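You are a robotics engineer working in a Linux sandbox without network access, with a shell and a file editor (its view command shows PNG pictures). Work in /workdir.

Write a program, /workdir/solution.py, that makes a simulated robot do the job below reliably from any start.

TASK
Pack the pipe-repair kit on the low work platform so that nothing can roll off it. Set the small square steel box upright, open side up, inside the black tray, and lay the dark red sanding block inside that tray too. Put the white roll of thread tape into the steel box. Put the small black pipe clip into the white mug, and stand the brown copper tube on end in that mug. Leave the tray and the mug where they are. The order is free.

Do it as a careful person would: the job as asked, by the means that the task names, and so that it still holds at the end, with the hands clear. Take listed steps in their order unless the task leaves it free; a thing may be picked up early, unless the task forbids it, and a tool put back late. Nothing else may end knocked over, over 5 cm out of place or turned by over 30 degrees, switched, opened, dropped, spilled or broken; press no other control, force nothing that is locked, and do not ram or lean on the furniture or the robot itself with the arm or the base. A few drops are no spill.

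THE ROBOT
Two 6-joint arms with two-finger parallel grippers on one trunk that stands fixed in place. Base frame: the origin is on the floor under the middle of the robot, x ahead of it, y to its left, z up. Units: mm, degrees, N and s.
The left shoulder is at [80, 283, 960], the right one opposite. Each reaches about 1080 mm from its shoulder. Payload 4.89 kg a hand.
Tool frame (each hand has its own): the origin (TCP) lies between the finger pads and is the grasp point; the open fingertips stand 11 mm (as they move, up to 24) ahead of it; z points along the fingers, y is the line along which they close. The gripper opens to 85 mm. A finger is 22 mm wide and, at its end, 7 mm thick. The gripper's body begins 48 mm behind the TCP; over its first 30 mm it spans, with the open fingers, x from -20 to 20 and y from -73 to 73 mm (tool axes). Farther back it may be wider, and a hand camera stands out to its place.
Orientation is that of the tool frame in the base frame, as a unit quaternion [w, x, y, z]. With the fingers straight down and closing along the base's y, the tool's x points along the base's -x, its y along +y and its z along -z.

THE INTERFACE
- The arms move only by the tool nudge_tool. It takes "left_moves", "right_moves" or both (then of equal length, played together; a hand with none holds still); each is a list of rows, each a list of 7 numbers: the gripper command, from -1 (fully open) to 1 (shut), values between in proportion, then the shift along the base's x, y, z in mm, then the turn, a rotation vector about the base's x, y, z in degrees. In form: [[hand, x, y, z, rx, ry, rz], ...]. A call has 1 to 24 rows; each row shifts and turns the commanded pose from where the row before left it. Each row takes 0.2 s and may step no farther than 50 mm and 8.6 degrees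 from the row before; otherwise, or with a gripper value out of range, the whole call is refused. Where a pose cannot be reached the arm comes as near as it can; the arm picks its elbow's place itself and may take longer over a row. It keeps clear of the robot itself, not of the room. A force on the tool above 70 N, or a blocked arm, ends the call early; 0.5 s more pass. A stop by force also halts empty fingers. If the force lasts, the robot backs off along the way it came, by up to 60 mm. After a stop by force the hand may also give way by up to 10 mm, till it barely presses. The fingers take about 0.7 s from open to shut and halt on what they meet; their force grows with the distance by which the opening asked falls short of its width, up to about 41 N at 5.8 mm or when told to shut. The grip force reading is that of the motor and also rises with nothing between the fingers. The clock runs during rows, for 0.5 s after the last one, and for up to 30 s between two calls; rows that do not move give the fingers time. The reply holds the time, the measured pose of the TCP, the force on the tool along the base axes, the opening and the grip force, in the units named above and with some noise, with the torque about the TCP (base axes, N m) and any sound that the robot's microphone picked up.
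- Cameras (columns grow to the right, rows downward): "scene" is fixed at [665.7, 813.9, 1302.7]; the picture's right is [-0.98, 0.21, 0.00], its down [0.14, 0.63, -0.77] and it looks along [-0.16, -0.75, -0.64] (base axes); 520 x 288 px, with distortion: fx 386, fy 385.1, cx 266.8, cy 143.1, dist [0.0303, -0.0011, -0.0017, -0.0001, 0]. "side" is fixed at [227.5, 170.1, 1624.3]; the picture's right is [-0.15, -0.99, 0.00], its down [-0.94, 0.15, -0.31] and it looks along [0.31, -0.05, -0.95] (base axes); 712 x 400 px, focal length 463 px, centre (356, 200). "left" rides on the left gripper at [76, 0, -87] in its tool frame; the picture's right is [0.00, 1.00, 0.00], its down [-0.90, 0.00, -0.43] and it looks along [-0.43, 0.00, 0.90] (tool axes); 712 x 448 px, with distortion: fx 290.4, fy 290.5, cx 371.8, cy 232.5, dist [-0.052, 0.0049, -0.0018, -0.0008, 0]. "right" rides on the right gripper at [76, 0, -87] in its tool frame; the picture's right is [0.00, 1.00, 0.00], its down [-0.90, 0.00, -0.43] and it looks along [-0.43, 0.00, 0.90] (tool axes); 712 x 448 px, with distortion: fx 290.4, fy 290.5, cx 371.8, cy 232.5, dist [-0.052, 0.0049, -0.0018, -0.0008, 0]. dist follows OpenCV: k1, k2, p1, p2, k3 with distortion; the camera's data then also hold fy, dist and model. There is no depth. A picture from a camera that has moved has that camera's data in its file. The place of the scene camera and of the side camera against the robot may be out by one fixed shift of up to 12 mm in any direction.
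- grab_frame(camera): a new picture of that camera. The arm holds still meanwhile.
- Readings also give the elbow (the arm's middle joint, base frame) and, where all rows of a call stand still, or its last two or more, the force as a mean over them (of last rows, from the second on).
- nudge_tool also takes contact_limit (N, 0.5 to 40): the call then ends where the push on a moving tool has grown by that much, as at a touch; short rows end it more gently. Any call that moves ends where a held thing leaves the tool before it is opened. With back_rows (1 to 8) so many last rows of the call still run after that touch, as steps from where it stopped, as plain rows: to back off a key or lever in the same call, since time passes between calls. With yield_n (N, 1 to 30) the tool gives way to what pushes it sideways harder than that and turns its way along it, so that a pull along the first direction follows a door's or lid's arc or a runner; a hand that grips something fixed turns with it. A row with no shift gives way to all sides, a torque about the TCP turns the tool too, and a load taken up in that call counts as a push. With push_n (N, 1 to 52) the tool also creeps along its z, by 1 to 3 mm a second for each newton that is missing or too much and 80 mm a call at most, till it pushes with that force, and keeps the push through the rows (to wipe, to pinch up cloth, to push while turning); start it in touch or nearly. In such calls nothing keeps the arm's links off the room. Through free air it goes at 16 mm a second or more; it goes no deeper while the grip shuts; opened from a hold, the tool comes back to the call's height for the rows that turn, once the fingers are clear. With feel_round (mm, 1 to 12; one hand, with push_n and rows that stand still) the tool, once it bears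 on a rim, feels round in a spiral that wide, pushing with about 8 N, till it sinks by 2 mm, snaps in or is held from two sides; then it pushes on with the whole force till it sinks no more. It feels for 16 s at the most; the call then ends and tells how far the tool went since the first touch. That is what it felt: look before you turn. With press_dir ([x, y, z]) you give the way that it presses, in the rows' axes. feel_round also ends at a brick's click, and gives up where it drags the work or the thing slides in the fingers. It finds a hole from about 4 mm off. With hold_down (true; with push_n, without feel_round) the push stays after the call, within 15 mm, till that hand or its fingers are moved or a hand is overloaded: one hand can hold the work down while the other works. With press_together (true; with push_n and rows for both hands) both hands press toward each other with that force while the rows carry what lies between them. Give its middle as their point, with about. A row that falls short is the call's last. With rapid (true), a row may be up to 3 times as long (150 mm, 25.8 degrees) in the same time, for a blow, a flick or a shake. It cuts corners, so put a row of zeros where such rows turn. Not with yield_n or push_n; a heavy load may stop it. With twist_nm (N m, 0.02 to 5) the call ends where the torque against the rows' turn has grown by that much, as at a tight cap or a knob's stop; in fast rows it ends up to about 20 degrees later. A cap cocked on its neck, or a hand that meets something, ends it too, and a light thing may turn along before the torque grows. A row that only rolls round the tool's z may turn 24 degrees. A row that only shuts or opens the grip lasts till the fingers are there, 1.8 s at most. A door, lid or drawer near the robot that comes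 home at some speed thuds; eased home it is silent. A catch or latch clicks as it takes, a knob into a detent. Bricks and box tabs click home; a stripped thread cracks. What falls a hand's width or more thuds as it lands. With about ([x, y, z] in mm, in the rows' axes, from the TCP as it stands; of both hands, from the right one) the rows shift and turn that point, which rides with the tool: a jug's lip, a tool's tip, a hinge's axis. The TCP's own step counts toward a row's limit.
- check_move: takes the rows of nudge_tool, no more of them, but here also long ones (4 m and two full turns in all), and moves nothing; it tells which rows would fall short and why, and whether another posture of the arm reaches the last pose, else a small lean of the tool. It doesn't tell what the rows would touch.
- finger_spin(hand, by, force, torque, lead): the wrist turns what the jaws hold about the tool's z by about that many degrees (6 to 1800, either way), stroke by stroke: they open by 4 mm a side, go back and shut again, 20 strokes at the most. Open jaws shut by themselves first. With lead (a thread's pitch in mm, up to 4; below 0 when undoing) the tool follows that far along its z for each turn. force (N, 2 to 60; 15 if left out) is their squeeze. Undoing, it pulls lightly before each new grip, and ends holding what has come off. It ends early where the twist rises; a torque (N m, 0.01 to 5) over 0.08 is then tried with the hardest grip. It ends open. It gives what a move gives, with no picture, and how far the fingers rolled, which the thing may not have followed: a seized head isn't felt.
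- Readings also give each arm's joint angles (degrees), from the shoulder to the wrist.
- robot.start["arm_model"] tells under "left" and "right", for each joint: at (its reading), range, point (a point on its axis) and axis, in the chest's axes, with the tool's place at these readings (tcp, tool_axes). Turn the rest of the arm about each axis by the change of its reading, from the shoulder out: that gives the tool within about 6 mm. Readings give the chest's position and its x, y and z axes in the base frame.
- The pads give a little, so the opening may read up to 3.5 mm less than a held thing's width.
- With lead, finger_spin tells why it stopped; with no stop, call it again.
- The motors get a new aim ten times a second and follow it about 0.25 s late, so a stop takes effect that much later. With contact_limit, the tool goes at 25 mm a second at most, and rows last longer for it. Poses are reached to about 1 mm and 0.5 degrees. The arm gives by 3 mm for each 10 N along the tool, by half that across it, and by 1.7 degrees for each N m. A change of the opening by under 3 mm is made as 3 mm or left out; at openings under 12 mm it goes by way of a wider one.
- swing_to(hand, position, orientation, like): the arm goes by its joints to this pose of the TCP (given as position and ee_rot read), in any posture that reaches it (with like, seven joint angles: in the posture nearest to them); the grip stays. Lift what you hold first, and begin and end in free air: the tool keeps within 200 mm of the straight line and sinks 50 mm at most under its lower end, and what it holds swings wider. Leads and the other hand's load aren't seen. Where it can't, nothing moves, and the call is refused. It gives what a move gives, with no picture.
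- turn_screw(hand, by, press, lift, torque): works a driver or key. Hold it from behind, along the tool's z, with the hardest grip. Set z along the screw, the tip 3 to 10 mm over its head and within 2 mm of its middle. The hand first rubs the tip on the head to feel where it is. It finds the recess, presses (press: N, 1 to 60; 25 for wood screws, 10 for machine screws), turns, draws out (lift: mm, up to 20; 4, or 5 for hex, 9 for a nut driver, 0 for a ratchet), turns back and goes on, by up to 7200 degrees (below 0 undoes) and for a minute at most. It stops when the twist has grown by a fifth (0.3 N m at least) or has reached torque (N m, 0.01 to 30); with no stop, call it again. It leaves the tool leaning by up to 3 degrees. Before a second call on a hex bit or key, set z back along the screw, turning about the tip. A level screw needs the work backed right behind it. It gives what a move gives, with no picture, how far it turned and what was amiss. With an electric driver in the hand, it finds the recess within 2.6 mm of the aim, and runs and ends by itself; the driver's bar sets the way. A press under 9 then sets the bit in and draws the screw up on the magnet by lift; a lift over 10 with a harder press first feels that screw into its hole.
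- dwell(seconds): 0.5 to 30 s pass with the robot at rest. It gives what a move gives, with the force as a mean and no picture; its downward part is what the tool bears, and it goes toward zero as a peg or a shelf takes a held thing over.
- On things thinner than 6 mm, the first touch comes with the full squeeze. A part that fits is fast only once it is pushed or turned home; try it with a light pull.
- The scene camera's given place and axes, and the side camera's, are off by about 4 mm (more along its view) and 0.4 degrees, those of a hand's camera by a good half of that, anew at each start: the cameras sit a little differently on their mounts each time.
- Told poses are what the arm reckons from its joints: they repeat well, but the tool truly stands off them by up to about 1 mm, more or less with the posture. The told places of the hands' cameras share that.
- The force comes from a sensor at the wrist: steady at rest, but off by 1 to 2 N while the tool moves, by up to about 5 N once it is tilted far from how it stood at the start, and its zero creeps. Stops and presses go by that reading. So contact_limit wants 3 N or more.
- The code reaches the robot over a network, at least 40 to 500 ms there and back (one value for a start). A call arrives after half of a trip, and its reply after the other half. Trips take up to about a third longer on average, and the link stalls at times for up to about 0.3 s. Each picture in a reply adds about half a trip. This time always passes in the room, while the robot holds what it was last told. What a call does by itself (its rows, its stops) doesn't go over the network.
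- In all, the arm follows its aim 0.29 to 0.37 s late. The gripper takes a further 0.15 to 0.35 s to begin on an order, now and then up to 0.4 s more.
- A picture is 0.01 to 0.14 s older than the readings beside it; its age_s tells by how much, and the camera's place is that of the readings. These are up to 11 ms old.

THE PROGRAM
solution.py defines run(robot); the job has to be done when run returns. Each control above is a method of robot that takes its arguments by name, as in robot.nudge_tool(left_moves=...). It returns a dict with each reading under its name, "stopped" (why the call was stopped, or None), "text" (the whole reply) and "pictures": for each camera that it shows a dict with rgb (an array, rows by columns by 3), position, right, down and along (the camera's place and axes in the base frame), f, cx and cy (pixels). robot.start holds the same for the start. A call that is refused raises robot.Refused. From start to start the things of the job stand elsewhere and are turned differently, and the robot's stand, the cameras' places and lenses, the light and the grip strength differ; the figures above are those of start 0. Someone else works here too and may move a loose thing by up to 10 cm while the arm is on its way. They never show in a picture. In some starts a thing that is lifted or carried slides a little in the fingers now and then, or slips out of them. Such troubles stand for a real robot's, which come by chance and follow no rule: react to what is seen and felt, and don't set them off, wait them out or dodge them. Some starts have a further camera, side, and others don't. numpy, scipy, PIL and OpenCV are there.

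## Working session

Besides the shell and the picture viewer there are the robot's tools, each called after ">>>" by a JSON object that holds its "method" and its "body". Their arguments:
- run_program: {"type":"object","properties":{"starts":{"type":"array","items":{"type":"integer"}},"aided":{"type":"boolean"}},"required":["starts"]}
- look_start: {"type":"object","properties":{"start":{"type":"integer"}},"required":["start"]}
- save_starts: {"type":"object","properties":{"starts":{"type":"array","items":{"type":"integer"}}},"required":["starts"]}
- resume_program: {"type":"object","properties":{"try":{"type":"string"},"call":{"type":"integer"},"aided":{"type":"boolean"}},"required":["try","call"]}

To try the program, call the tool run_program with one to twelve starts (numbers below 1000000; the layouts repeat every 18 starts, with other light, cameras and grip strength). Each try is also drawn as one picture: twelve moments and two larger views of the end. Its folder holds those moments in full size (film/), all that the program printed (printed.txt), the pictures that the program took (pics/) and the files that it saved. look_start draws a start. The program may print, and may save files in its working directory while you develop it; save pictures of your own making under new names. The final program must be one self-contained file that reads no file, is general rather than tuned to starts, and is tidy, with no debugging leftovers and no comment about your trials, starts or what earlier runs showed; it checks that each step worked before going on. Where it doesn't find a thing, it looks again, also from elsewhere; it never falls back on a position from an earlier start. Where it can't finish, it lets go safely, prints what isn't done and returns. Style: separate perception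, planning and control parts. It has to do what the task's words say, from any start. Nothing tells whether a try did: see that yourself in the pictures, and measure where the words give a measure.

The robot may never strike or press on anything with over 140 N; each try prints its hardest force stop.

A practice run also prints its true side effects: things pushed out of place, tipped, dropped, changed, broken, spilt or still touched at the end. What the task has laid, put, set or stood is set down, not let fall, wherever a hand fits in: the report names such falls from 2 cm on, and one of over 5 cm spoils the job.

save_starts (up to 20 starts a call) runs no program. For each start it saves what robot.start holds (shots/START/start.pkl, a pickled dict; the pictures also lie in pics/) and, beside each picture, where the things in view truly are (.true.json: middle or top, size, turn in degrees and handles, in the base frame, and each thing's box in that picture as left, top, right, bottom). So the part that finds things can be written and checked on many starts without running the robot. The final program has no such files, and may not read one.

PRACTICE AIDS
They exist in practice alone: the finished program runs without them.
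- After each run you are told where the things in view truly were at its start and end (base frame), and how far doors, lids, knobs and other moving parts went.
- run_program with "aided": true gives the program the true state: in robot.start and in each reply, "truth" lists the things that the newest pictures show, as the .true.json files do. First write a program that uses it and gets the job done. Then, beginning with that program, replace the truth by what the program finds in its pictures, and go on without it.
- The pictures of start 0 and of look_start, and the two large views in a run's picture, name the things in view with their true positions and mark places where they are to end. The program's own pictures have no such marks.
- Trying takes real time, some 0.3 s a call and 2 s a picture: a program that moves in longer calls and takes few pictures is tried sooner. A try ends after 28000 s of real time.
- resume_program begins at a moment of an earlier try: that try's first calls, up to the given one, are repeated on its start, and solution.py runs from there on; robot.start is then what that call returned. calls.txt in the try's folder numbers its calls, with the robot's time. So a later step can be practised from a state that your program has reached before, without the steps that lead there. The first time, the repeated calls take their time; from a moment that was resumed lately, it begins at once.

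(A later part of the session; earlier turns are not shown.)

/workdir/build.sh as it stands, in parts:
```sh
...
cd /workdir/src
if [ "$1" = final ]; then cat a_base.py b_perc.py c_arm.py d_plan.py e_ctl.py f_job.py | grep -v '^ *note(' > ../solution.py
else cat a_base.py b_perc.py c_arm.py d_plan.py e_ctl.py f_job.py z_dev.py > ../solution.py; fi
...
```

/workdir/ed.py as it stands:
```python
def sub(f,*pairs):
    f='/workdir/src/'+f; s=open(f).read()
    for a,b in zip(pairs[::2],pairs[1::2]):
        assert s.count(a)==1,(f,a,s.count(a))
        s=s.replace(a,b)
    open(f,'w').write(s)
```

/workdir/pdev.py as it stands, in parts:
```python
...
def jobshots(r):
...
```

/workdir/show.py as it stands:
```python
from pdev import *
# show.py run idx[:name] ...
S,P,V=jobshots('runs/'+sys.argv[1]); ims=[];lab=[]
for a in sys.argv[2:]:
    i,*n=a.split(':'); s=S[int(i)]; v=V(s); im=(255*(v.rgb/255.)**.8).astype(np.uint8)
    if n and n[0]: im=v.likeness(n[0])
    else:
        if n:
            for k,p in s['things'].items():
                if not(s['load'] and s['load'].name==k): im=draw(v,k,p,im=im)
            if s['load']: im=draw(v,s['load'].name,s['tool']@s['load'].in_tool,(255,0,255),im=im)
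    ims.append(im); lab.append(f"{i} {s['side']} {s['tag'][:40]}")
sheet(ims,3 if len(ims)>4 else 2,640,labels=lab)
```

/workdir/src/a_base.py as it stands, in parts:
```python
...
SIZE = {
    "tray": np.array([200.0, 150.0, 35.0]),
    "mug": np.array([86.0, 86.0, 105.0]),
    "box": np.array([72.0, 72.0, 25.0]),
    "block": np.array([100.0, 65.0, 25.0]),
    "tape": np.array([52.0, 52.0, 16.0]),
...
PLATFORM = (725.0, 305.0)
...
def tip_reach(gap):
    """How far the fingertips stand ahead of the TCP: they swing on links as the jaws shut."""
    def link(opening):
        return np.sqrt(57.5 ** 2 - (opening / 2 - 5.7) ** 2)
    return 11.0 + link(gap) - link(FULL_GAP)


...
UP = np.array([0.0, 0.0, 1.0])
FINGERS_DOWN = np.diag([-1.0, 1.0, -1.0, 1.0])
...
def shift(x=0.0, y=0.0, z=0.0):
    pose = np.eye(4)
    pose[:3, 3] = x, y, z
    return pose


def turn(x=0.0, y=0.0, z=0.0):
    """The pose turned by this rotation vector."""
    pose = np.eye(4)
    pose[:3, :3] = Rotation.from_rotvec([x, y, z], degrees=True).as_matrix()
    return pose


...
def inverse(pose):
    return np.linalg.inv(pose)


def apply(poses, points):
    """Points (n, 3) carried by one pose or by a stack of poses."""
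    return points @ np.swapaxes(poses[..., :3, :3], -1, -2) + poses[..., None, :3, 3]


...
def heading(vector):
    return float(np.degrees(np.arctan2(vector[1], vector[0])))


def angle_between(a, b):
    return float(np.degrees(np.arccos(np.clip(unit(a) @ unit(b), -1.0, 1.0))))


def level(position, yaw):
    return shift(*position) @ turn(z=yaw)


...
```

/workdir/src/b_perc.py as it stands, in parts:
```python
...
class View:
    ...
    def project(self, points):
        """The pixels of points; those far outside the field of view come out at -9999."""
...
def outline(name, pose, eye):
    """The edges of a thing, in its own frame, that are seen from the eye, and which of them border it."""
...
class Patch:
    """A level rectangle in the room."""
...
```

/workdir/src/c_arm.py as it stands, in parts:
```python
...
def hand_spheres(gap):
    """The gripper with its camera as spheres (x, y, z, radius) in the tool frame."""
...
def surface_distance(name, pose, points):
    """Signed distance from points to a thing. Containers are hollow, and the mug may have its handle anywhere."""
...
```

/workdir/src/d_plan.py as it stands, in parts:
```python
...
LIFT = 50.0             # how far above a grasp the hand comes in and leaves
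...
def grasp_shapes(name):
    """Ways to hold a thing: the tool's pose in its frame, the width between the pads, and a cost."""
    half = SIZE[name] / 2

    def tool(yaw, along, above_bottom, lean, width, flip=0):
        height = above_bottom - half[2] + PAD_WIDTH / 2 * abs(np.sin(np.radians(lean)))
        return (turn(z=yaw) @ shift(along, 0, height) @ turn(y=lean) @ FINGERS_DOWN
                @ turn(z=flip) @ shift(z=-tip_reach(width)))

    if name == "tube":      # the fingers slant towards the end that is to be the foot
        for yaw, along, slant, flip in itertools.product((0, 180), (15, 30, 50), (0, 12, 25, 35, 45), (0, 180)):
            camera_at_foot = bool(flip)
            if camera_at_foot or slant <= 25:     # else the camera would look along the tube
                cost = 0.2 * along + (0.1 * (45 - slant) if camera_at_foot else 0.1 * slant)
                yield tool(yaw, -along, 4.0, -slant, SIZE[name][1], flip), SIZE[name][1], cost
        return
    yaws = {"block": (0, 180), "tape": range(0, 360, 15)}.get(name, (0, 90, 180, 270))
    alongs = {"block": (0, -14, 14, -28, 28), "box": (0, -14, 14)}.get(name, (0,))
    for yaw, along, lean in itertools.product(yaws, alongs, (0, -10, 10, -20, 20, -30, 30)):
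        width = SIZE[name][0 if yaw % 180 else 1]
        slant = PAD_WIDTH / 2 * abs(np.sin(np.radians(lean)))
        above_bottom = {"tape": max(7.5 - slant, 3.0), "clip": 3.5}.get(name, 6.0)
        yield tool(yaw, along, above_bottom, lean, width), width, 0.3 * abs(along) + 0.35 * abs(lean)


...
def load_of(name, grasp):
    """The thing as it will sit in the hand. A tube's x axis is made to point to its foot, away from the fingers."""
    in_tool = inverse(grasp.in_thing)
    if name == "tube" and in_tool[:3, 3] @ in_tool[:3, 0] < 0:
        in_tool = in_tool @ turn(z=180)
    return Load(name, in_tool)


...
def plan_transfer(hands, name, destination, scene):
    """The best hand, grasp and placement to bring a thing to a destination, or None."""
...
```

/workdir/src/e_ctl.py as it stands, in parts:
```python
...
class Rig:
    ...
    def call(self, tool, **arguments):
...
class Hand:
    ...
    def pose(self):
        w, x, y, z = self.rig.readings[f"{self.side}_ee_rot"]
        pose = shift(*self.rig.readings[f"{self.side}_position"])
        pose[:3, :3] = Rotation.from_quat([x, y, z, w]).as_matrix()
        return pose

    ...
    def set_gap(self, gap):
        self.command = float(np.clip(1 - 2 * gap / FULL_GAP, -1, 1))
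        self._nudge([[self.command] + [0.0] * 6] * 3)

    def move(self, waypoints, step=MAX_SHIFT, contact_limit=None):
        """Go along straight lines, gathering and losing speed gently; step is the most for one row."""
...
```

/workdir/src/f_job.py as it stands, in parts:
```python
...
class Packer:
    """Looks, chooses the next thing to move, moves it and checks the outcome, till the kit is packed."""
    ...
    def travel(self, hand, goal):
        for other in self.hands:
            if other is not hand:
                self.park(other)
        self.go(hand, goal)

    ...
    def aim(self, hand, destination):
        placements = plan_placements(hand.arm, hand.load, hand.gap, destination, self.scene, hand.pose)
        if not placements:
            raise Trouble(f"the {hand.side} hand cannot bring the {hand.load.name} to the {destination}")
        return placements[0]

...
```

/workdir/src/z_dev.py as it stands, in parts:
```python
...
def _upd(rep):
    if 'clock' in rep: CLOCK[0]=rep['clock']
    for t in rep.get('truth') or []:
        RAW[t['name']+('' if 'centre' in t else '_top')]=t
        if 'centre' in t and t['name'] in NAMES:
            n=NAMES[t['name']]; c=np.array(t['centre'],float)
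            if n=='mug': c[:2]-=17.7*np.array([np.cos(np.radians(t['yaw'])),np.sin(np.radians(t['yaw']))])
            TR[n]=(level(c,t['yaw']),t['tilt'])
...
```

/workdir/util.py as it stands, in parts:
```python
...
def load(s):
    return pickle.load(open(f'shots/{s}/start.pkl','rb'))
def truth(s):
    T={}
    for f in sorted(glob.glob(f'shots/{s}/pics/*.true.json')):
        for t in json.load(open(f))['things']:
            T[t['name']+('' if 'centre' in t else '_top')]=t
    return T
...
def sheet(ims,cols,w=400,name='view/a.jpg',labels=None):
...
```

```bash
cd /workdir; for s in 0 1 5 16; do echo == $s; grep -n -E 'plan|Trouble|STOP|short|packed|moved\.|sight|clip in mug' runs/008_start$s/printed.txt | cut -c1-210; done; cat runs/008_start0/calls.txt | tail -8 | cut -c1-250
```

```text
== 0
15:  [22s #5] plan box ('right', 3)
21:  [59s #10] STOP stopped in row 5 (right hand): the held thing left the tool; the commanded pose is now the measured one [[0.1, -0.2, -1.0], [0.3, 0.3, -0.2]]
22:Trouble: stopped in row 5 (right hand): the held thing left the tool; the commanded pose is now the measured one.
25:    self.transfer(plan)
28:    self.pick(plan)
37:    raise Trouble(stopped)
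38:<run_path>.Trouble: stopped in row 5 (right hand): the held thing left the tool; the commanded pose is now the measured one
59:    raise Trouble(f"the {hand.load.name} has slipped out")
60:<run_path>.Trouble: the box has slipped out
== 1
15:  [28s #5] plan clip ('right', 34)
24:  [87s #12] short clip 0.0
27:  [98s #14] clip in mug 0.43 [-7.5  1.5] 0.0
28:  [98s #14] packed clip True
29:  [98s #14] plan box ('right', 3)
38:  [140s #21] short box 0.0
41:  [150s #23] packed box True
42:  [150s #23] plan tape ('right', 3)
53:  [194s #31] short tape 0.0
56:  [205s #33] packed tape True
57:  [205s #33] plan block ('left', 10)
66:  [256s #40] short block 0.0
69:  [267s #42] packed block True
70:  [267s #42] plan tube ('left', 13)
73:  [278s #44] clip in mug 0.41 [-7.5  1.5] 0.0
102:Trouble: the tube does not go into its place.
104:  [388s #67] short tube 0.0
117:  [421s #73] plan tube ('left', 10)
120:  [439s #75] clip in mug 0.44 [-7.5  1.5] 0.0
126:The tube has moved.
147:    self.transfer(plan)
== 5
15:  [25s #5] plan block ('right', 6)
24:  [76s #12] short block 0.0
27:  [86s #14] packed block True
28:  [86s #14] plan box ('right', 3)
35:  [115s #20] STOP stopped in row 1 (right hand): the held thing left the tool; the commanded pose is now the measured one [[0.2, 0.0, -0.4], [0.8, -0.6, -0.8]]
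36:Trouble: stopped in row 1 (right hand): the held thing left the tool; the commanded pose is now the measured one.
51:  [144s #26] plan box ('right', 3)
60:  [194s #33] short box 0.0
63:  [204s #35] packed box True
64:  [204s #35] plan tape ('right', 3)
75:  [241s #43] short tape 0.0
78:  [251s #45] packed tape True
79:  [251s #45] plan clip ('right', 33)
90:  [297s #53] short clip 0.0
93:  [307s #55] clip in mug 0.51 [-3.  9.] 128.0
94:  [307s #55] packed clip True
95:  [307s #55] plan tube ('right', 18)
98:  [318s #57] clip in mug 0.43 [-1.5  9. ] 128.0
105:Trouble: the mug is not where it was.
107:  [368s #65] STOP stopped in row 6 (right hand): the force on the tool changed by as much as was asked; the commanded pose now lies on the row's line, as far along as the tool go [[0.1, 0.0, -0.5], [1.1, -0
108:  [368s #65] short tube 1.16
121:  [405s #71] plan tube ('left', 10)
124:  [423s #73] clip in mug 0.37 [-7.5  6. ] 128.0
155:    self.transfer(plan)
== 16
15:  [22s #5] plan clip ('left', 32)
24:  [73s #12] short clip 0.0
27:  [82s #14] clip in mug 0.38 [-4.5  3. ] 168.0
28:  [82s #14] packed clip True
29:  [82s #14] plan box ('left', 6)
37:The box has moved.
44:  [127s #26] short box 0.0
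47:  [136s #28] packed box True
48:  [136s #28] plan tape ('right', 4)
59:  [174s #36] short tape 0.0
62:  [183s #38] packed tape True
63:  [183s #38] plan block ('left', 6)
72:  [221s #45] short block 0.0
75:  [230s #47] packed block True
76:  [230s #47] plan tube ('left', 11)
79:  [234s #49] clip in mug 0.58 [-4.5  4.5] 168.0
108:Trouble: the tube does not go into its place.
110:  [323s #72] short tube 0.0
123:  [351s #78] plan tube ('left', 11)
126:  [372s #80] clip in mug 0.37 [-4.5  3. ] 168.0
133:  [406s #85] STOP stopped in row 23 (left hand): the force on the tool changed by as much as was asked; the commanded pose now lies on the row's line, as far along as the tool go [[-2.9, 0.1, 0.4], [-0.1, 0
134:  [406s #85] short tube 10.62
137:  [412s #86] packed tube True
27 49.7 s nudge_tool
28 50.6 s nudge_tool
29 53.2 s nudge_tool
30 55.1 s nudge_tool
31 57.5 s nudge_tool
32 59.2 s nudge_tool
33 60.5 s nudge_tool
34 60.6 s grab_frame
```

View /workdir/runs/008_start16/film.png

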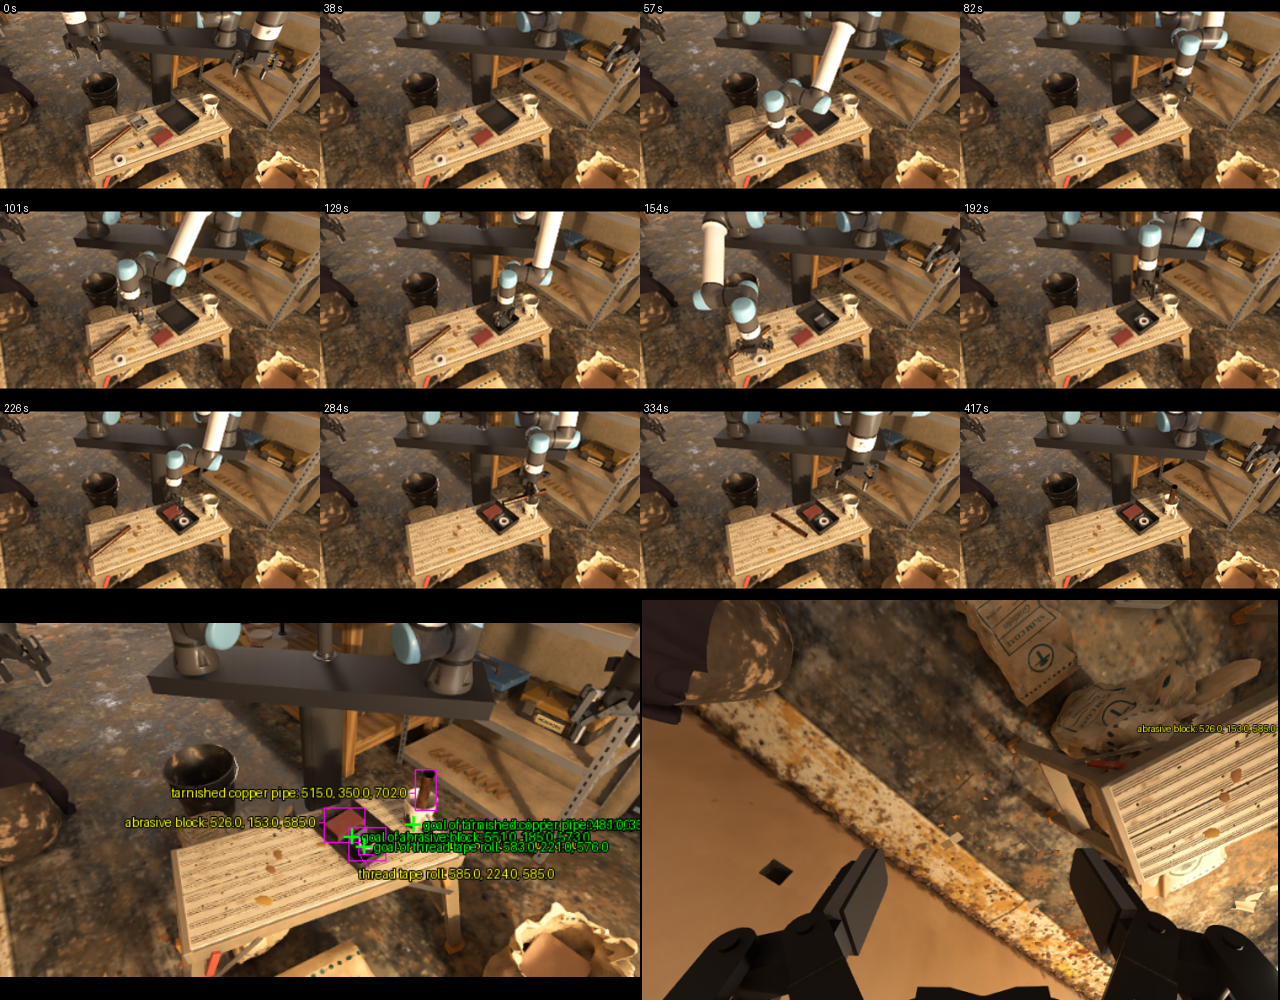

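```bash
cd /workdir; export OMP_NUM_THREADS=1; sed -n 76,136p runs/008_start16/printed.txt | grep -v ' look ' | cut -c1-170 | head -32; sed -n 95,108p runs/008_start5/printed.txt | cut -c1-170;  python show.py 008_start16 53: 54: 56: 84: 85: 86:
```

```text
  [230s #47] plan tube ('left', 11)
  [234s #49] fit find mug 2v s0.89 f0.76 seen1.00 at [482.5 353.3 620.5] moved [ 0.6  0.1 -3. ] tilt 0 err [ 0.5 -0.2 -0.5] yaw -0 truetilt 0
  [234s #49] clip in mug 0.58 [-4.5  4.5] 168.0
  [240s #51] fit find tube 2v s0.44 f0.74 seen0.83 at [ 760.5 -121.8  579.8] moved [-7.6  4.9 -5. ] tilt 0 err [ 1.5 -0.8 -2.2] yaw -0 truetilt 0
  [244s #52] fit track tube 1v s0.47 f0.69 seen0.81 at [ 760.7 -121.4  579.8] moved [0.3 0.4 0. ] tilt 0 err [ 1.7 -0.4 -2.2] yaw -0 truetilt 0
  [255s #53] fit measure_load tube 1v s0.61 f0.67 seen0.39 at [ 759.7 -120.4  629.3] moved [-0.6  0.7 -0.6] tilt 2 err [ 0.7 -0.4 -2.7] yaw -0 truetilt 0
  [260s #54] fit measure_load tube 1v s0.52 f0.73 seen0.41 at [491.1 346.1 812.6] moved [-1.4  2.6  1.4] tilt 89 err [-1.9  5.1  0.6] yaw -14 truetilt 89
  [260s #54] fit track mug 1v s0.00 f0.00 seen0.00 at [482.5 353.3 620.5] moved [0. 0. 0.] tilt 0 err [ 0.5 -0.2 -0.5] yaw -0 truetilt 0
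  [266s #56] fit find mug 2v s1.12 f0.69 seen0.40 at [482.3 353.3 620.2] moved [-0.2  0.1 -3.3] tilt 0 err [ 0.3 -0.2 -0.8] yaw -0 truetilt 0
  [270s #57] fit measure_load tube 1v s0.51 f0.76 seen0.42 at [491.5 344.4 809.5] moved [-0.2  0.8 -1.6] tilt 89 err [-2.5  5.4 -0.5] yaw -74 truetilt 90
  [270s #57] fit track mug 1v s0.00 f0.00 seen0.00 at [482.3 353.3 620.2] moved [0. 0. 0.] tilt 0 err [ 0.3 -0.2 -0.8] yaw -0 truetilt 0
  [275s #59] fit find mug 2v s1.09 f0.69 seen0.40 at [482.2 353.4 620.4] moved [-0.1  0.1 -3.1] tilt 0 err [ 0.2 -0.1 -0.6] yaw -0 truetilt 0
  [279s #60] fit measure_load tube 1v s0.48 f0.82 seen0.43 at [490.7 344.9 811.3] moved [-0.7  1.2  0.2] tilt 89 err [-3.3  6.9 -0.7] yaw -6 truetilt 90
  [279s #60] fit track mug 1v s0.00 f0.00 seen0.00 at [482.2 353.4 620.4] moved [0. 0. 0.] tilt 0 err [ 0.2 -0.1 -0.6] yaw -0 truetilt 0
  [285s #62] fit find mug 2v s1.16 f0.70 seen0.37 at [482.3 353.4 620.1] moved [ 0.2 -0.  -3.4] tilt 0 err [ 0.4 -0.1 -0.9] yaw -0 truetilt 0
  [289s #63] fit measure_load tube 1v s0.49 f0.80 seen0.45 at [491.  344.  809.7] moved [ 0.2 -0.2 -1. ] tilt 90 err [-3.   6.  -1.3] yaw 2 truetilt 88
  [289s #63] fit track mug 1v s0.25 f1.00 seen0.02 at [478.6 357.2 620.1] moved [-3.8  3.8  0. ] tilt 0 err [-3.4  3.7 -0.9] yaw -0 truetilt 0
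  [295s #65] fit find mug 2v s1.14 f0.70 seen0.37 at [482.2 353.3 620.2] moved [-0.2 -0.1 -3.3] tilt 0 err [ 0.2 -0.2 -0.8] yaw -0 truetilt 0
  [299s #66] fit measure_load tube 1v s0.49 f0.73 seen0.44 at [491.5 343.3 810.9] moved [ 0.2 -0.4  0.5] tilt 90 err [-2.5  6.3 -1.1] yaw 62 truetilt 88
  [299s #66] fit track mug 1v s0.18 f1.00 seen0.02 at [478.9 358.5 620.2] moved [-3.2  5.2  0. ] tilt 0 err [-3.   5.  -0.8] yaw -0 truetilt 0
  [304s #68] fit find mug 2v s1.16 f0.70 seen0.37 at [482.2 353.3 620.4] moved [ 0.  -0.1 -3.1] tilt 0 err [ 0.2 -0.2 -0.6] yaw -0 truetilt 0
  [308s #69] fit measure_load tube 1v s0.51 f0.74 seen0.42 at [491.7 343.3 811. ] moved [ 0.2 -0.2 -0.2] tilt 89 err [-2.3  5.3 -1. ] yaw -17 truetilt 88
  [308s #69] fit track mug 1v s0.00 f0.00 seen0.00 at [482.2 353.3 620.4] moved [0. 0. 0.] tilt 0 err [ 0.2 -0.2 -0.6] yaw -0 truetilt 0
  [314s #71] fit find mug 2v s1.14 f0.69 seen0.38 at [482.2 353.4 619.9] moved [ 0.   0.1 -3.6] tilt 0 err [ 0.3 -0.1 -1.1] yaw -0 truetilt 0
Trouble: the tube does not go into its place.
  [317s #72] fit measure_load tube 1v s0.54 f0.89 seen0.41 at [626.7  43.3 636. ] moved [1.  1.3 0.7] tilt 1 err [ 0.7  0.3 -5. ] yaw -0 truetilt 14
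  [323s #72] short tube 0.0
  [351s #78] fit find mug 6v s0.87 f0.79 seen1.00 at [480.3 351.6 624.6] moved [ 0.4 -0.6  1.1] tilt 0 err [-1.6 -1.9  3.6] yaw 0 truetilt 0
  [351s #78] fit find tray 6v s0.81 f0.98 seen1.00 at [549.2 183.3 587.3] moved [ 0.1  1.6 -1.2] tilt 0 err [-1.8 -1.7  1.3] yaw -0 truetilt 0
  [351s #78] fit find block 6v s0.66 f0.97 seen1.00 at [525.8 152.5 585.9] moved [ 1.   1.9 -0.4] tilt 0 err [-0.2 -0.5  0.9] yaw -0 truetilt 0
  [351s #78] fit find box 6v s0.74 f0.60 seen1.00 at [581.5 219.9 587.2] moved [0.2 0.7 0.8] tilt 0 err [-1.5 -1.1  2.2] yaw -0 truetilt 0
  [351s #78] fit find tape 6v s0.79 f0.91 seen1.00 at [584.4 223.5 584.7] moved [-0.5 -0.5 -1. ] tilt 0 err [-0.6 -0.5 -0.3] yaw 0 truetilt 0
  [307s #55] plan tube ('right', 18)
  [318s #57] fit find mug 2v s0.92 f0.71 seen1.00 at [546.4 360.7 622.7] moved [-0.1 -1.  -3.8] tilt 0 err [ 2.1  1.4 -0.3] yaw -0 truetilt 1
  [318s #57] look mug 1.0
  [318s #57] clip in mug 0.43 [-1.5  9. ] 128.0
  [327s #59] fit find tube 2v s0.56 f0.93 seen0.86 at [ 870.1 -194.9  583.7] moved [-2.7 -0.6 -4. ] tilt 0 err [-0.9 -0.9  0.7] yaw 0 truetilt 1
  [327s #59] look tube 1.61
  [331s #60] fit track tube 1v s0.39 f0.64 seen0.71 at [ 867.7 -195.6  583.7] moved [-2.4 -0.7 -0. ] tilt 0 err [-3.3 -1.6  0.7] yaw 0 truetilt 1
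  [343s #61] fit measure_load tube 1v s0.41 f0.40 seen0.59 at [ 865.6 -196.6  634.8] moved [-1.2 -1.   0.6] tilt 1 err [-6.4 -2.6  0.8] yaw 0 truetilt 1
  [352s #62] fit measure_load tube 1v s0.41 f0.44 seen0.57 at [552.2 346.9 815.2] moved [2.6 0.2 2.2] tilt 88 err [-0.8 -0.1  9.2] yaw -9 truetilt 91
  [352s #62] fit track mug 1v s0.95 f1.00 seen0.02 at [545.  361.1 622.7] moved [-1.4  0.4  0. ] tilt 0 err [ 0.7  1.8 -0.3] yaw -0 truetilt 1
Trouble: the mug is not where it was.
  [361s #65] fit measure_load tube 1v s0.37 f0.51 seen0.61 at [588.8  -0.3 635.4] moved [-2.2  1.4 -2.1] tilt 0 err [ 4.8 -2.3 -0.6] yaw 0 truetilt 14
  [368s #65] STOP stopped in row 6 (right hand): the force on the tool changed by as much as was asked; the commanded pose now lies on the row's line, as far along as the
  [368s #65] short tube 1.16
```

View /workdir/view/a.jpg

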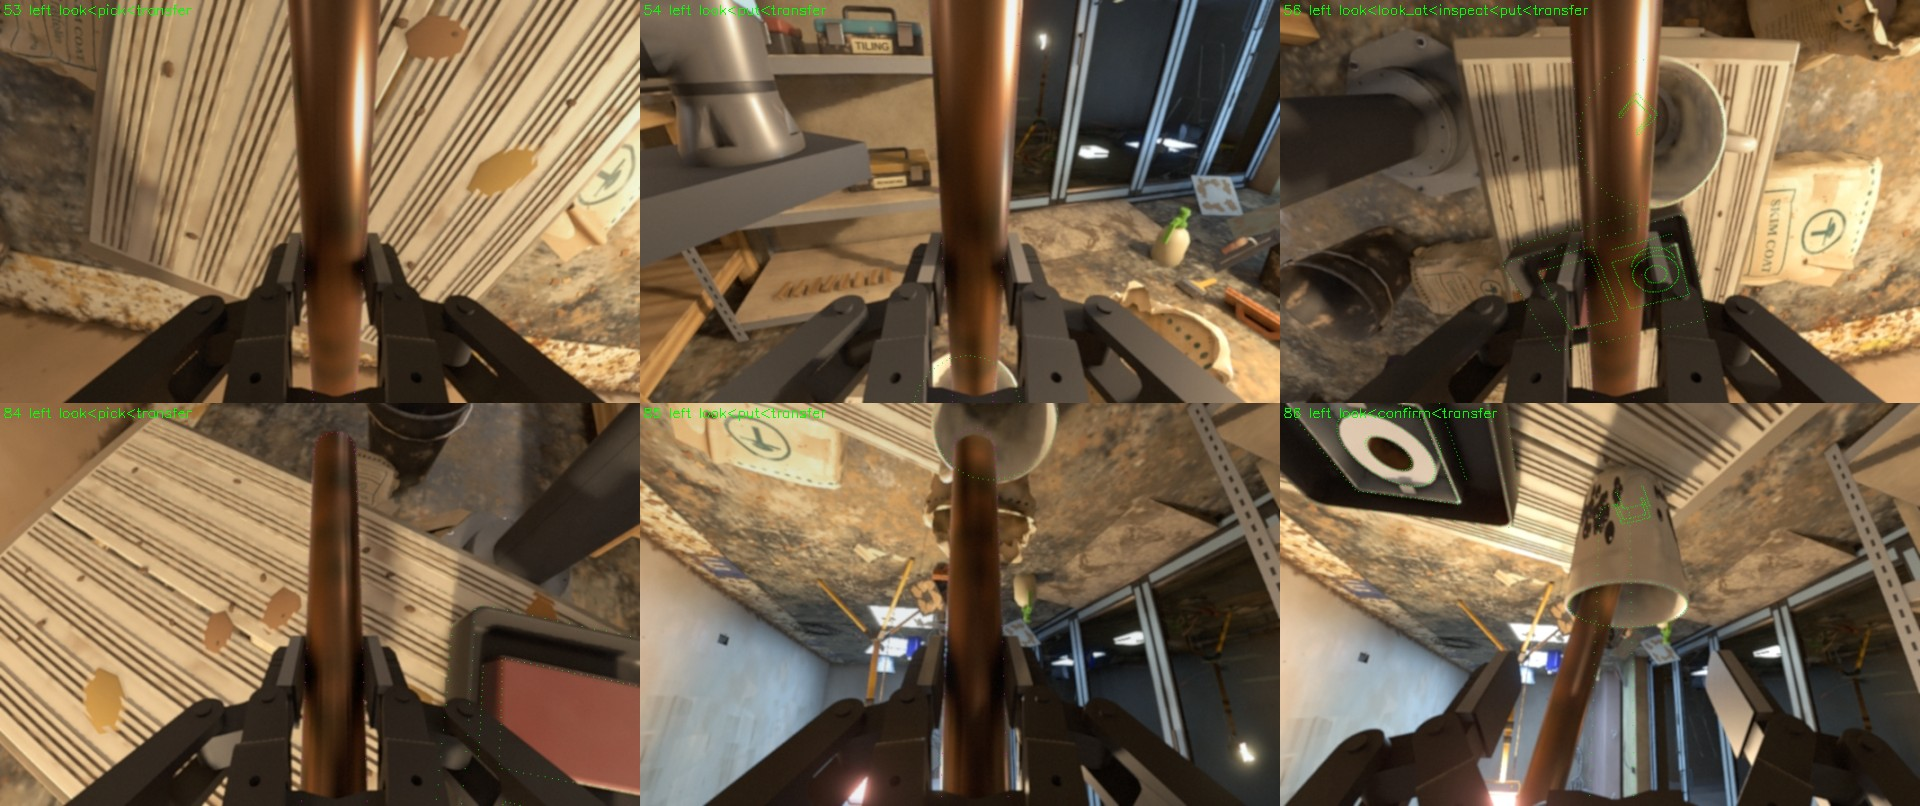

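```bash
cd /workdir; export OMP_NUM_THREADS=1; sed -n 28,52p runs/008_start5/printed.txt | grep -v ' look ' | cut -c1-190; grep -n -E 'plan|measure_load' runs/007_start0/printed.txt | head -5 | cut -c1-190; sed -n 20,34p runs/008_start0/calls.txt | tr '\n' ';'; echo; sed -n 20,34p runs/007_start0/calls.txt | tr '\n' ';'; python show.py 008_start5 18: 19: 20: 21:; ls runs/008_start5 runs/008_start5/film
```

```text
  [86s #14] plan box ('right', 3)
  [94s #16] fit find tray 2v s0.50 f0.85 seen1.00 at [625.3 150.6 587.2] moved [ 1.4  0.1 -2.3] tilt 0 err [-0.7 -2.4  1.2] yaw -0 truetilt 0
  [100s #18] fit find box 2v s0.56 f0.65 seen1.00 at [622.3 -65.2 580.9] moved [ 1.2  1.1 -3.6] tilt 0 err [-0.7 -1.2 -0.1] yaw 0 truetilt 0
  [102s #19] fit track box 1v s0.56 f0.83 seen1.00 at [622.8 -65.  580.9] moved [0.5 0.2 0. ] tilt 0 err [-0.2 -1.  -0.1] yaw 0 truetilt 0
  [114s #20] fit measure_load box 1v s0.31 f0.34 seen0.75 at [610.5 -74.3 629.3] moved [-12.2  -9.1  -0.1] tilt 9 err [-13.5  -8.3  46.3] yaw -2 truetilt 0
  [115s #20] STOP stopped in row 1 (right hand): the held thing left the tool; the commanded pose is now the measured one [[0.2, 0.0, -0.4], [0.8, -0.6, -0.8]]
Trouble: stopped in row 1 (right hand): the held thing left the tool; the commanded pose is now the measured one.
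  [144s #26] fit find mug 6v s0.92 f0.76 seen1.00 at [542.3 360.9 624.5] moved [-0.1  2.3 -2. ] tilt 0 err [-1.9  1.6  2.5] yaw -0 truetilt 0
  [144s #26] fit find tray 6v s0.67 f0.88 seen1.00 at [621.3 151.  589.6] moved [ 1.4  0.5 -1.9] tilt 0 err [-3.7 -1.   2.6] yaw 0 truetilt 0
  [144s #26] fit find block 6v s0.60 f0.96 seen1.00 at [644.  180.9 588.2] moved [-0.1  0.4 -0.5] tilt 0 err [-1.  -0.1  2.2] yaw 0 truetilt 0
  [144s #26] fit find box 6v s0.68 f0.70 seen1.00 at [621.4 -66.5 584.4] moved [ 1.  -0.1 -2.1] tilt 0 err [-2.6 -0.5  1.4] yaw -0 truetilt 0
  [144s #26] fit find tape 6v s0.73 f0.93 seen1.00 at [ 694.8 -117.7  580. ] moved [ 0.8 -0.8 -2. ] tilt 0 err [-2.2 -0.7  2. ] yaw 0 truetilt 0
  [144s #26] fit find tube 6v s0.63 f0.88 seen1.00 at [ 867.8 -193.2  584.9] moved [-1.3 -0.2 -2.9] tilt 0 err [-3.2 -0.2  1.9] yaw 0 truetilt 0
  [144s #26] fit find clip 6v s0.22 f0.48 seen1.00 at [835.5 -23.6 577.4] moved [ 0.5  1.5 -2.6] tilt 0 err [-3.5 -1.6  2.4] yaw 3 truetilt 0
  [144s #26] plan box ('right', 3)
  [164s #28] fit find tray 2v s0.46 f0.84 seen1.00 at [624.3 149.4 587.9] moved [ 4.   1.5 -3.6] tilt 0 err [-0.7 -2.6  0.9] yaw 0 truetilt 0
15:  [22s #5] plan box ('right', 3)
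21:  [56s #11] fit measure_load box 1v s0.69 f0.68 seen0.78 at [616.2 -11.2 630.7] moved [ 0.5  0.3 -0.3] tilt 1 err [ 0.2 -0.2  0.7] yaw -0 truetilt 1
22:  [58s #12] fit measure_load box 1v s0.83 f0.84 seen0.77 at [571.9 168.7 635.7] moved [ 1.5  1.8 -1. ] tilt 1 err [ 0.9  1.7 -1.3] yaw 0 truetilt 0
28:  [72s #14] plan tape ('right', 2)
34:  [94s #20] fit measure_load tape 1v s0.79 f0.78 seen0.83 at [535.8  43.9 626.5] moved [ 0.2  0.1 -0.2] tilt 0 err [-0.2 -0.1  0.5] yaw -0 truetilt 0
20 41.3 s grab_frame;21 44.6 s nudge_tool;22 44.7 s grab_frame;23 46.2 s nudge_tool;24 46.2 s grab_frame;25 48.1 s nudge_tool;26 48.2 s grab_frame;27 49.7 s nudge_tool;28 50.6 s nudge_tool;29 53.2 s nudge_tool;30 55.1 s nudge_tool;31 57.5 s nudge_tool;32 59.2 s nudge_tool;33 60.5 s nudge_tool;34 60.6 s grab_frame;
20 38.5 s grab_frame;21 41.9 s nudge_tool;22 41.9 s grab_frame;23 43.4 s nudge_tool;24 43.5 s grab_frame;25 45.4 s nudge_tool;26 45.4 s grab_frame;27 46.9 s nudge_tool;28 47.8 s nudge_tool;29 50.4 s nudge_tool;30 52.1 s nudge_tool;31 54.0 s nudge_tool;32 55.7 s nudge_tool;33 55.8 s grab_frame;34 57.8 s nudge_tool;runs/008_start5:
calls.txt
film
film.png
pics
printed.txt
shots.pkl
solution.py

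runs/008_start5/film:
00_0s.png
01_25s.png
02_60s.png
03_80s.png
04_104s.png
05_133s.png
06_180s.png
07_226s.png
08_286s.png
09_335s.png
10_421s.png
11_501s.png
```

View /workdir/view/a.jpg

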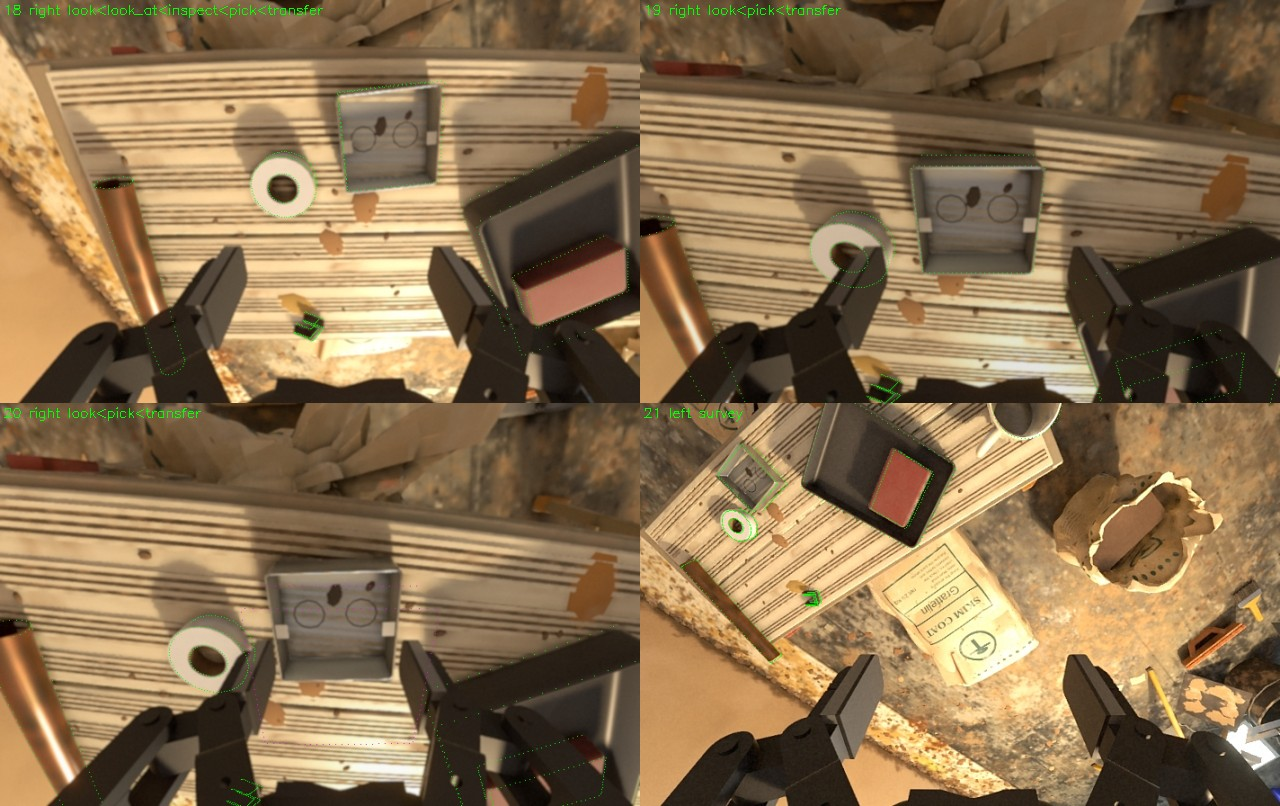

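```bash
cd /workdir; export OMP_NUM_THREADS=1; python - <<'E'
from pdev import *
T=truth(0)
for k in T:
    if 'mug' in k or 'tray' in k or 'box' in k: print(k,{a:b for a,b in T[k].items() if a not in('name','box')})
S,P,V=jobshots('runs/008_start16'); v=V(84)
for along in (0,15,30,50):
  print(along,end=': ')
  for slant in (25,30,35,40,45,50,55,60):
    half=SIZE['tube']/2
    g=shift(-along,0,4-half[2]+11*np.sin(np.radians(slant)))@turn(y=-slant)@FINGERS_DOWN@turn(z=180)@shift(z=-tip_reach(27.5))
    p=v.project(apply(v.tool@inverse(g),np.array([[120,0,13.75],[120,0,-13.75]])))
    sp=hand_spheres(41); c=(surface_distance('tube',np.eye(4),apply(g,sp[:,:3]))-sp[:,3]).min()
    print(slant,p[:,1].round(),round(c),end=' | ')
  print()
for r in ('008_start1','008_start5','008_start16','007_start0'):
    S,P,V=jobshots('runs/'+r)
    for s in S:
        if 'clip' in s['truth'] and s['truth']['clip'][2,3]>578 and s['tag'].count('confirm'):
            print(r,s['i'],(s['truth']['clip']-s['truth']['mug'])[:3,3],heading(s['truth']['clip'][:3,0]),s['tilt']['clip'],'aimed',(s['things']['clip']-s['things']['mug'])[:3,3],heading(s['things']['clip'][:3,0]),angle_between(s['things']['clip'][:3,2],UP), s['things']['clip'][:3,2]);break
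E
```

```text
steel back box {'centre': [616.0, -11.0, 581.0], 'size': [72.0, 72.0, 25.0], 'yaw': 120.0, 'tilt': 0, 'foot_top_z': [569.0, 594.0]}
tray_top {'top': [600.0, 209.0, 573.0], 'size': [194.0, 144.0], 'yaw': 55.0}
steel back box_top {'top': [616.0, -11.0, 572.0], 'size': [62.0, 62.0], 'yaw': 120.0}
site mug_top {'top': [484.0, 327.0, 575.0], 'size': [44.0, 44.0], 'yaw': 176.0}
patterned mug {'centre': [466.0, 329.0, 622.0], 'size': [125.0, 86.0, 105.0], 'yaw': 176.0, 'tilt': 0, 'foot_top_z': [569.0, 674.0], 'handles': [[411.0, 332.0, 629.0]]}
paperwork tray {'centre': [600.0, 209.0, 586.0], 'size': [200.0, 150.0, 35.0], 'yaw': 55.0, 'tilt': 0, 'foot_top_z': [569.0, 604.0]}
0: 25 [-26.  24.] 7 | 30 [-5. 41.] 7 | 35 [14. 58.] 7 | 40 [33. 75.] 7 | 45 [50. 90.] 7 | 50 [ 67. 105.] 7 | 55 [ 83. 120.] 7 | 60 [ 98. 134.] 7 | 
15: 25 [-62.  -6.] 7 | 30 [-36.  15.] 7 | 35 [-12.  35.] 7 | 40 [10. 54.] 7 | 45 [31. 72.] 7 | 50 [50. 89.] 7 | 55 [ 68. 106.] 7 | 60 [ 86. 121.] 7 | 
30: 25 [-97. -36.] 7 | 30 [-65. -10.] 7 | 35 [-36.  14.] 7 | 40 [-10.  35.] 7 | 45 [13. 56.] 7 | 50 [35. 75.] 7 | 55 [55. 93.] 7 | 60 [ 74. 110.] 7 | 
50: 25 [-142.  -73.] 7 | 30 [-101.  -42.] 7 | 35 [-66. -14.] 7 | 40 [-36.  12.] 7 | 45 [-8. 35.] 7 | 50 [17. 57.] 7 | 55 [40. 77.] 7 | 60 [61. 96.] 7 | 
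008_start1 13 [ -7.   2. -41.] -1.0 0 aimed [-13.53   0.22 -40.5 ] -0.08217694484703982 16.72023066269086 [0.29 0.   0.96]
008_start5 54 [ -3.   9. -41.] 126.0 1 aimed [ -7.03  12.02 -40.5 ] 119.81745563938789 15.119490397096977 [ 0.13 -0.22  0.97]
008_start16 13 [ -4.   3. -40.] 170.0 0 aimed [-12.19   4.12 -40.5 ] 159.9965240691647 15.47929296060176 [ 0.25 -0.09  0.96]
007_start0 38 [ -4.   8. -41.] 140.0 0 aimed [-6.27 10.9  17.1 ] 120.28445268084403 15.373585511066125 [ 0.13 -0.23  0.96]
```

```bash
cd /workdir; export OMP_NUM_THREADS=1; cat > t19.py <<'E'
from pdev import *
ims=[];lab=[]
for r,ii in (('008_start16',(81,82,83,84,85)),('008_start5',(59,60,61,62))):
  S,P,V=jobshots('runs/'+r)
  for i in ii:
    s=S[i]; v=V(i); t=s['truth']['tube']
    if s['load'] and abs(s['tool'][2,2])<.8 and t[2,3]>700: t=level(t[:3,3],0)@turn(y=90)
    ends=apply(t,np.array([[120,0,0],[-120,0,0.]])); px=v.project(ends)
    for q in px:
        if -10<q[0]<720 and -10<q[1]<440:
            k=6; im=cv2.getRectSubPix(v.rgb,(80,80),(float(q[0]//1)+.5,float(q[1]//1)+.5)); im=cv2.resize((255*(im/255.)**.7).astype(np.uint8),None,fx=k,fy=k,interpolation=cv2.INTER_CUBIC)
            o=outline('tube',t,v.eye)
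            for p in v.project(apply(t,o.points)): cv2.circle(im,tuple(np.round((p-(q//1-39)+.5)*k).astype(int).tolist()),2,(0,255,0),-1)
            ims.append(im); lab.append(f'{r[-7:]} {i}')
sheet(ims,6,260,labels=lab)
E
python t19.py
```

```text
(no output)
```

View /workdir/view/a.jpg

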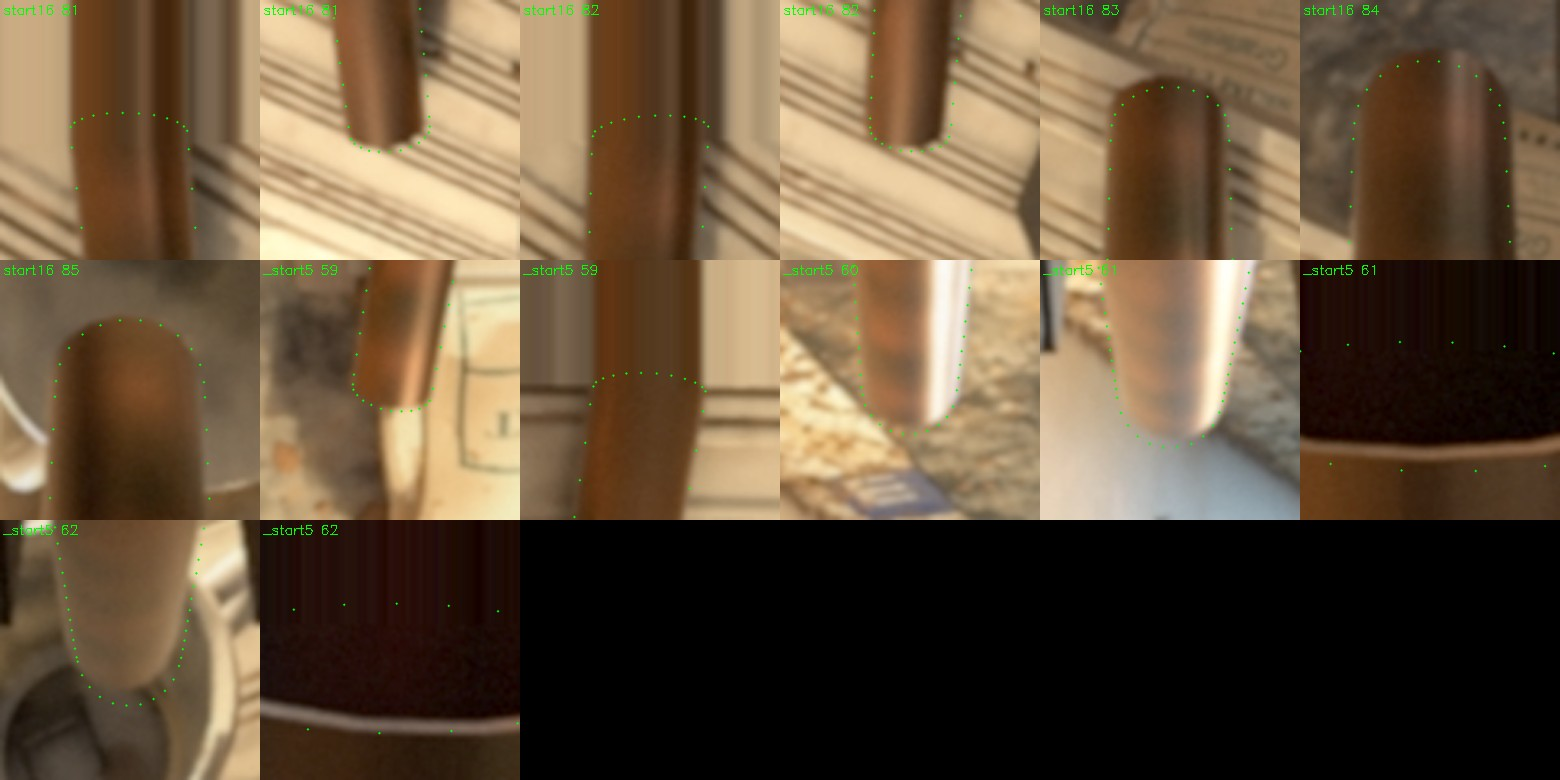

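```bash
cd /workdir; cat > src/x_probe.py <<'E'

# ---- experiment ----
def truth_scene(pk):
    sc=pk.scene; sc.things={n:TR[n][0].copy() for n in TR}
    for n in sc.things: sc.things[n][2,3]=569+SIZE[n][2]/2
    sc.things['mug']=level((*RAW['site mug_top']['top'][:2],569+52.5),0)
    sc.things['tray']=level((*RAW['tray_top']['top'][:2],569+17.5),RAW['tray_top']['yaw'])
    sc.platform=Patch(level((650,40,569),-60),*PLATFORM)
def blind_pick(pk,plan):
    hand,name=plan.hand,plan.name
    tool=pk.scene.things[name]@plan.grasp.in_thing; above=shift(z=LIFT)@tool
    pk.travel(hand,above); hand.set_gap(plan.grasp.opening); hand.move([tool],step=10.); hand.set_gap(0.)
    hand.load=load_of(name,plan.grasp); hand.move([above],step=10.)
def see(pk,hand): pk.hands[0].rig.call('grab_frame',camera=hand.side)
def run(robot):
    _upd(robot.start); pk=Packer(robot); truth_scene(pk); sc=pk.scene
    del sc.things['clip']
    plan=plan_transfer(pk.hands,'tube','mug',sc); hand=plan.hand; blind_pick(pk,plan)
    pl=pk.aim(hand,'mug'); pk.travel(hand,pl.hover); hand.move([shift(z=10)@pl.tool],step=10.)
    see(pk,hand); t0=TR['tube'][0][:3,3]-(hand.pose@hand.load.in_tool)[:3,3]; print('tube err',t0)
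    base=shift(*-t0)@pl.tool; m0=np.array(RAW['site mug_top']['top'])
    for h in (1.5,4,8,12,20,32):
        out=[]
        for d in (np.array([1,0,0.]),np.array([-1,0,0.]),np.array([0,1,0.]),np.array([0,-1,0.])):
            m=np.array(RAW['site mug_top']['top']); c=shift(*(m-m0+[0,0,h]))@base
            hand.move([c],step=5.); hand.move([shift(*d*24)@c],step=3.); see(pk,hand)
            m2=np.array(RAW['site mug_top']['top']); out.append((round((TR['tube'][0][:3,3]-m2)@d+13.75,1),round(np.linalg.norm(robot.dwell(seconds=.5)[hand.side+'_ft_force']),1)))
        print(h,round(TR['tube'][0][2,3]-120-m2[2]),out)
E
cat > buildx.sh <<'E'
cd /workdir/src; cat a_base.py b_perc.py c_arm.py d_plan.py e_ctl.py f_job.py z_dev.py "$@" > ../solution.py; python -m py_compile ../solution.py
E
chmod +x buildx.sh; python - <<'E'
from ed import sub
sub('d_plan.py','''        for yaw, along, slant, flip in itertools.product((0, 180), (15, 30, 50), (0, 12, 25, 35, 45), (0, 180)):
            camera_at_foot = bool(flip)
            if camera_at_foot or slant <= 25:     # else the camera would look along the tube
                cost = 0.2 * along + (0.1 * (45 - slant) if camera_at_foot else 0.1 * slant)
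                yield tool(yaw, -along, 4.0, -slant, SIZE[name][1], flip), SIZE[name][1], cost
''','''        for yaw, along, slant, flip in itertools.product((0, 180), (10, 30, 50), (0, 12, 25, 35, 45), (0, 180)):
            camera_at_foot = bool(flip)
            if camera_at_foot or slant <= 25:     # else the camera would look along the tube
                cost = 0.2 * along + (0.4 * (45 - slant) if camera_at_foot else 30.0)
                yield tool(yaw, -along, 4.0, -slant, SIZE[name][1], flip), SIZE[name][1], cost
''')
E
./buildx.sh x_probe.py;  export OMP_NUM_THREADS=1; python t16.py | sed 's/.*| tube/tube/'
```

```text
tube r c4+9 room99 lean45 camD roll [96. 94.] t5
tube r c4+8 room99 lean45 camD roll [-120. -120.] t3
tube r c5+8 room99 lean45 camD roll [-133. -132.] t5
tube r c4+9 room99 lean45 camD roll [-122. -118.] t6
tube r c5+9 room84 lean45 camD roll [-128. -127.] t7
tube r c8+10 room99 lean45 camD roll [162.  78.] t5
tube r c3+9 room99 lean45 camD roll [32.  9.] t3
tube r c4+8 room96 lean45 camD roll [-122. -124.] t3
tube r c4+9 room99 lean45 camD roll [80. 76.] t7
tube r c5+10 room99 lean45 camD roll [153.  95.] t6
tube r c4+8 room99 lean45 camD roll [-122. -122.] t4
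tube r c9+9 room99 lean45 camD roll [164.  92.] t4
tube r c5+9 room99 lean45 camD roll [144. 110.] t4
tube r c5+11 room96 lean45 camD roll [-138.  -80.] t3
tube r c5+9 room99 lean45 camD roll [-133. -132.] t3
tube r c4+9 room99 lean45 camD roll [-114. -108.] t4
tube r c5+9 room99 lean45 camD roll [-131. -105.] t4
tube r c5+9 room70 lean45 camD roll [-125. -128.] t5
```

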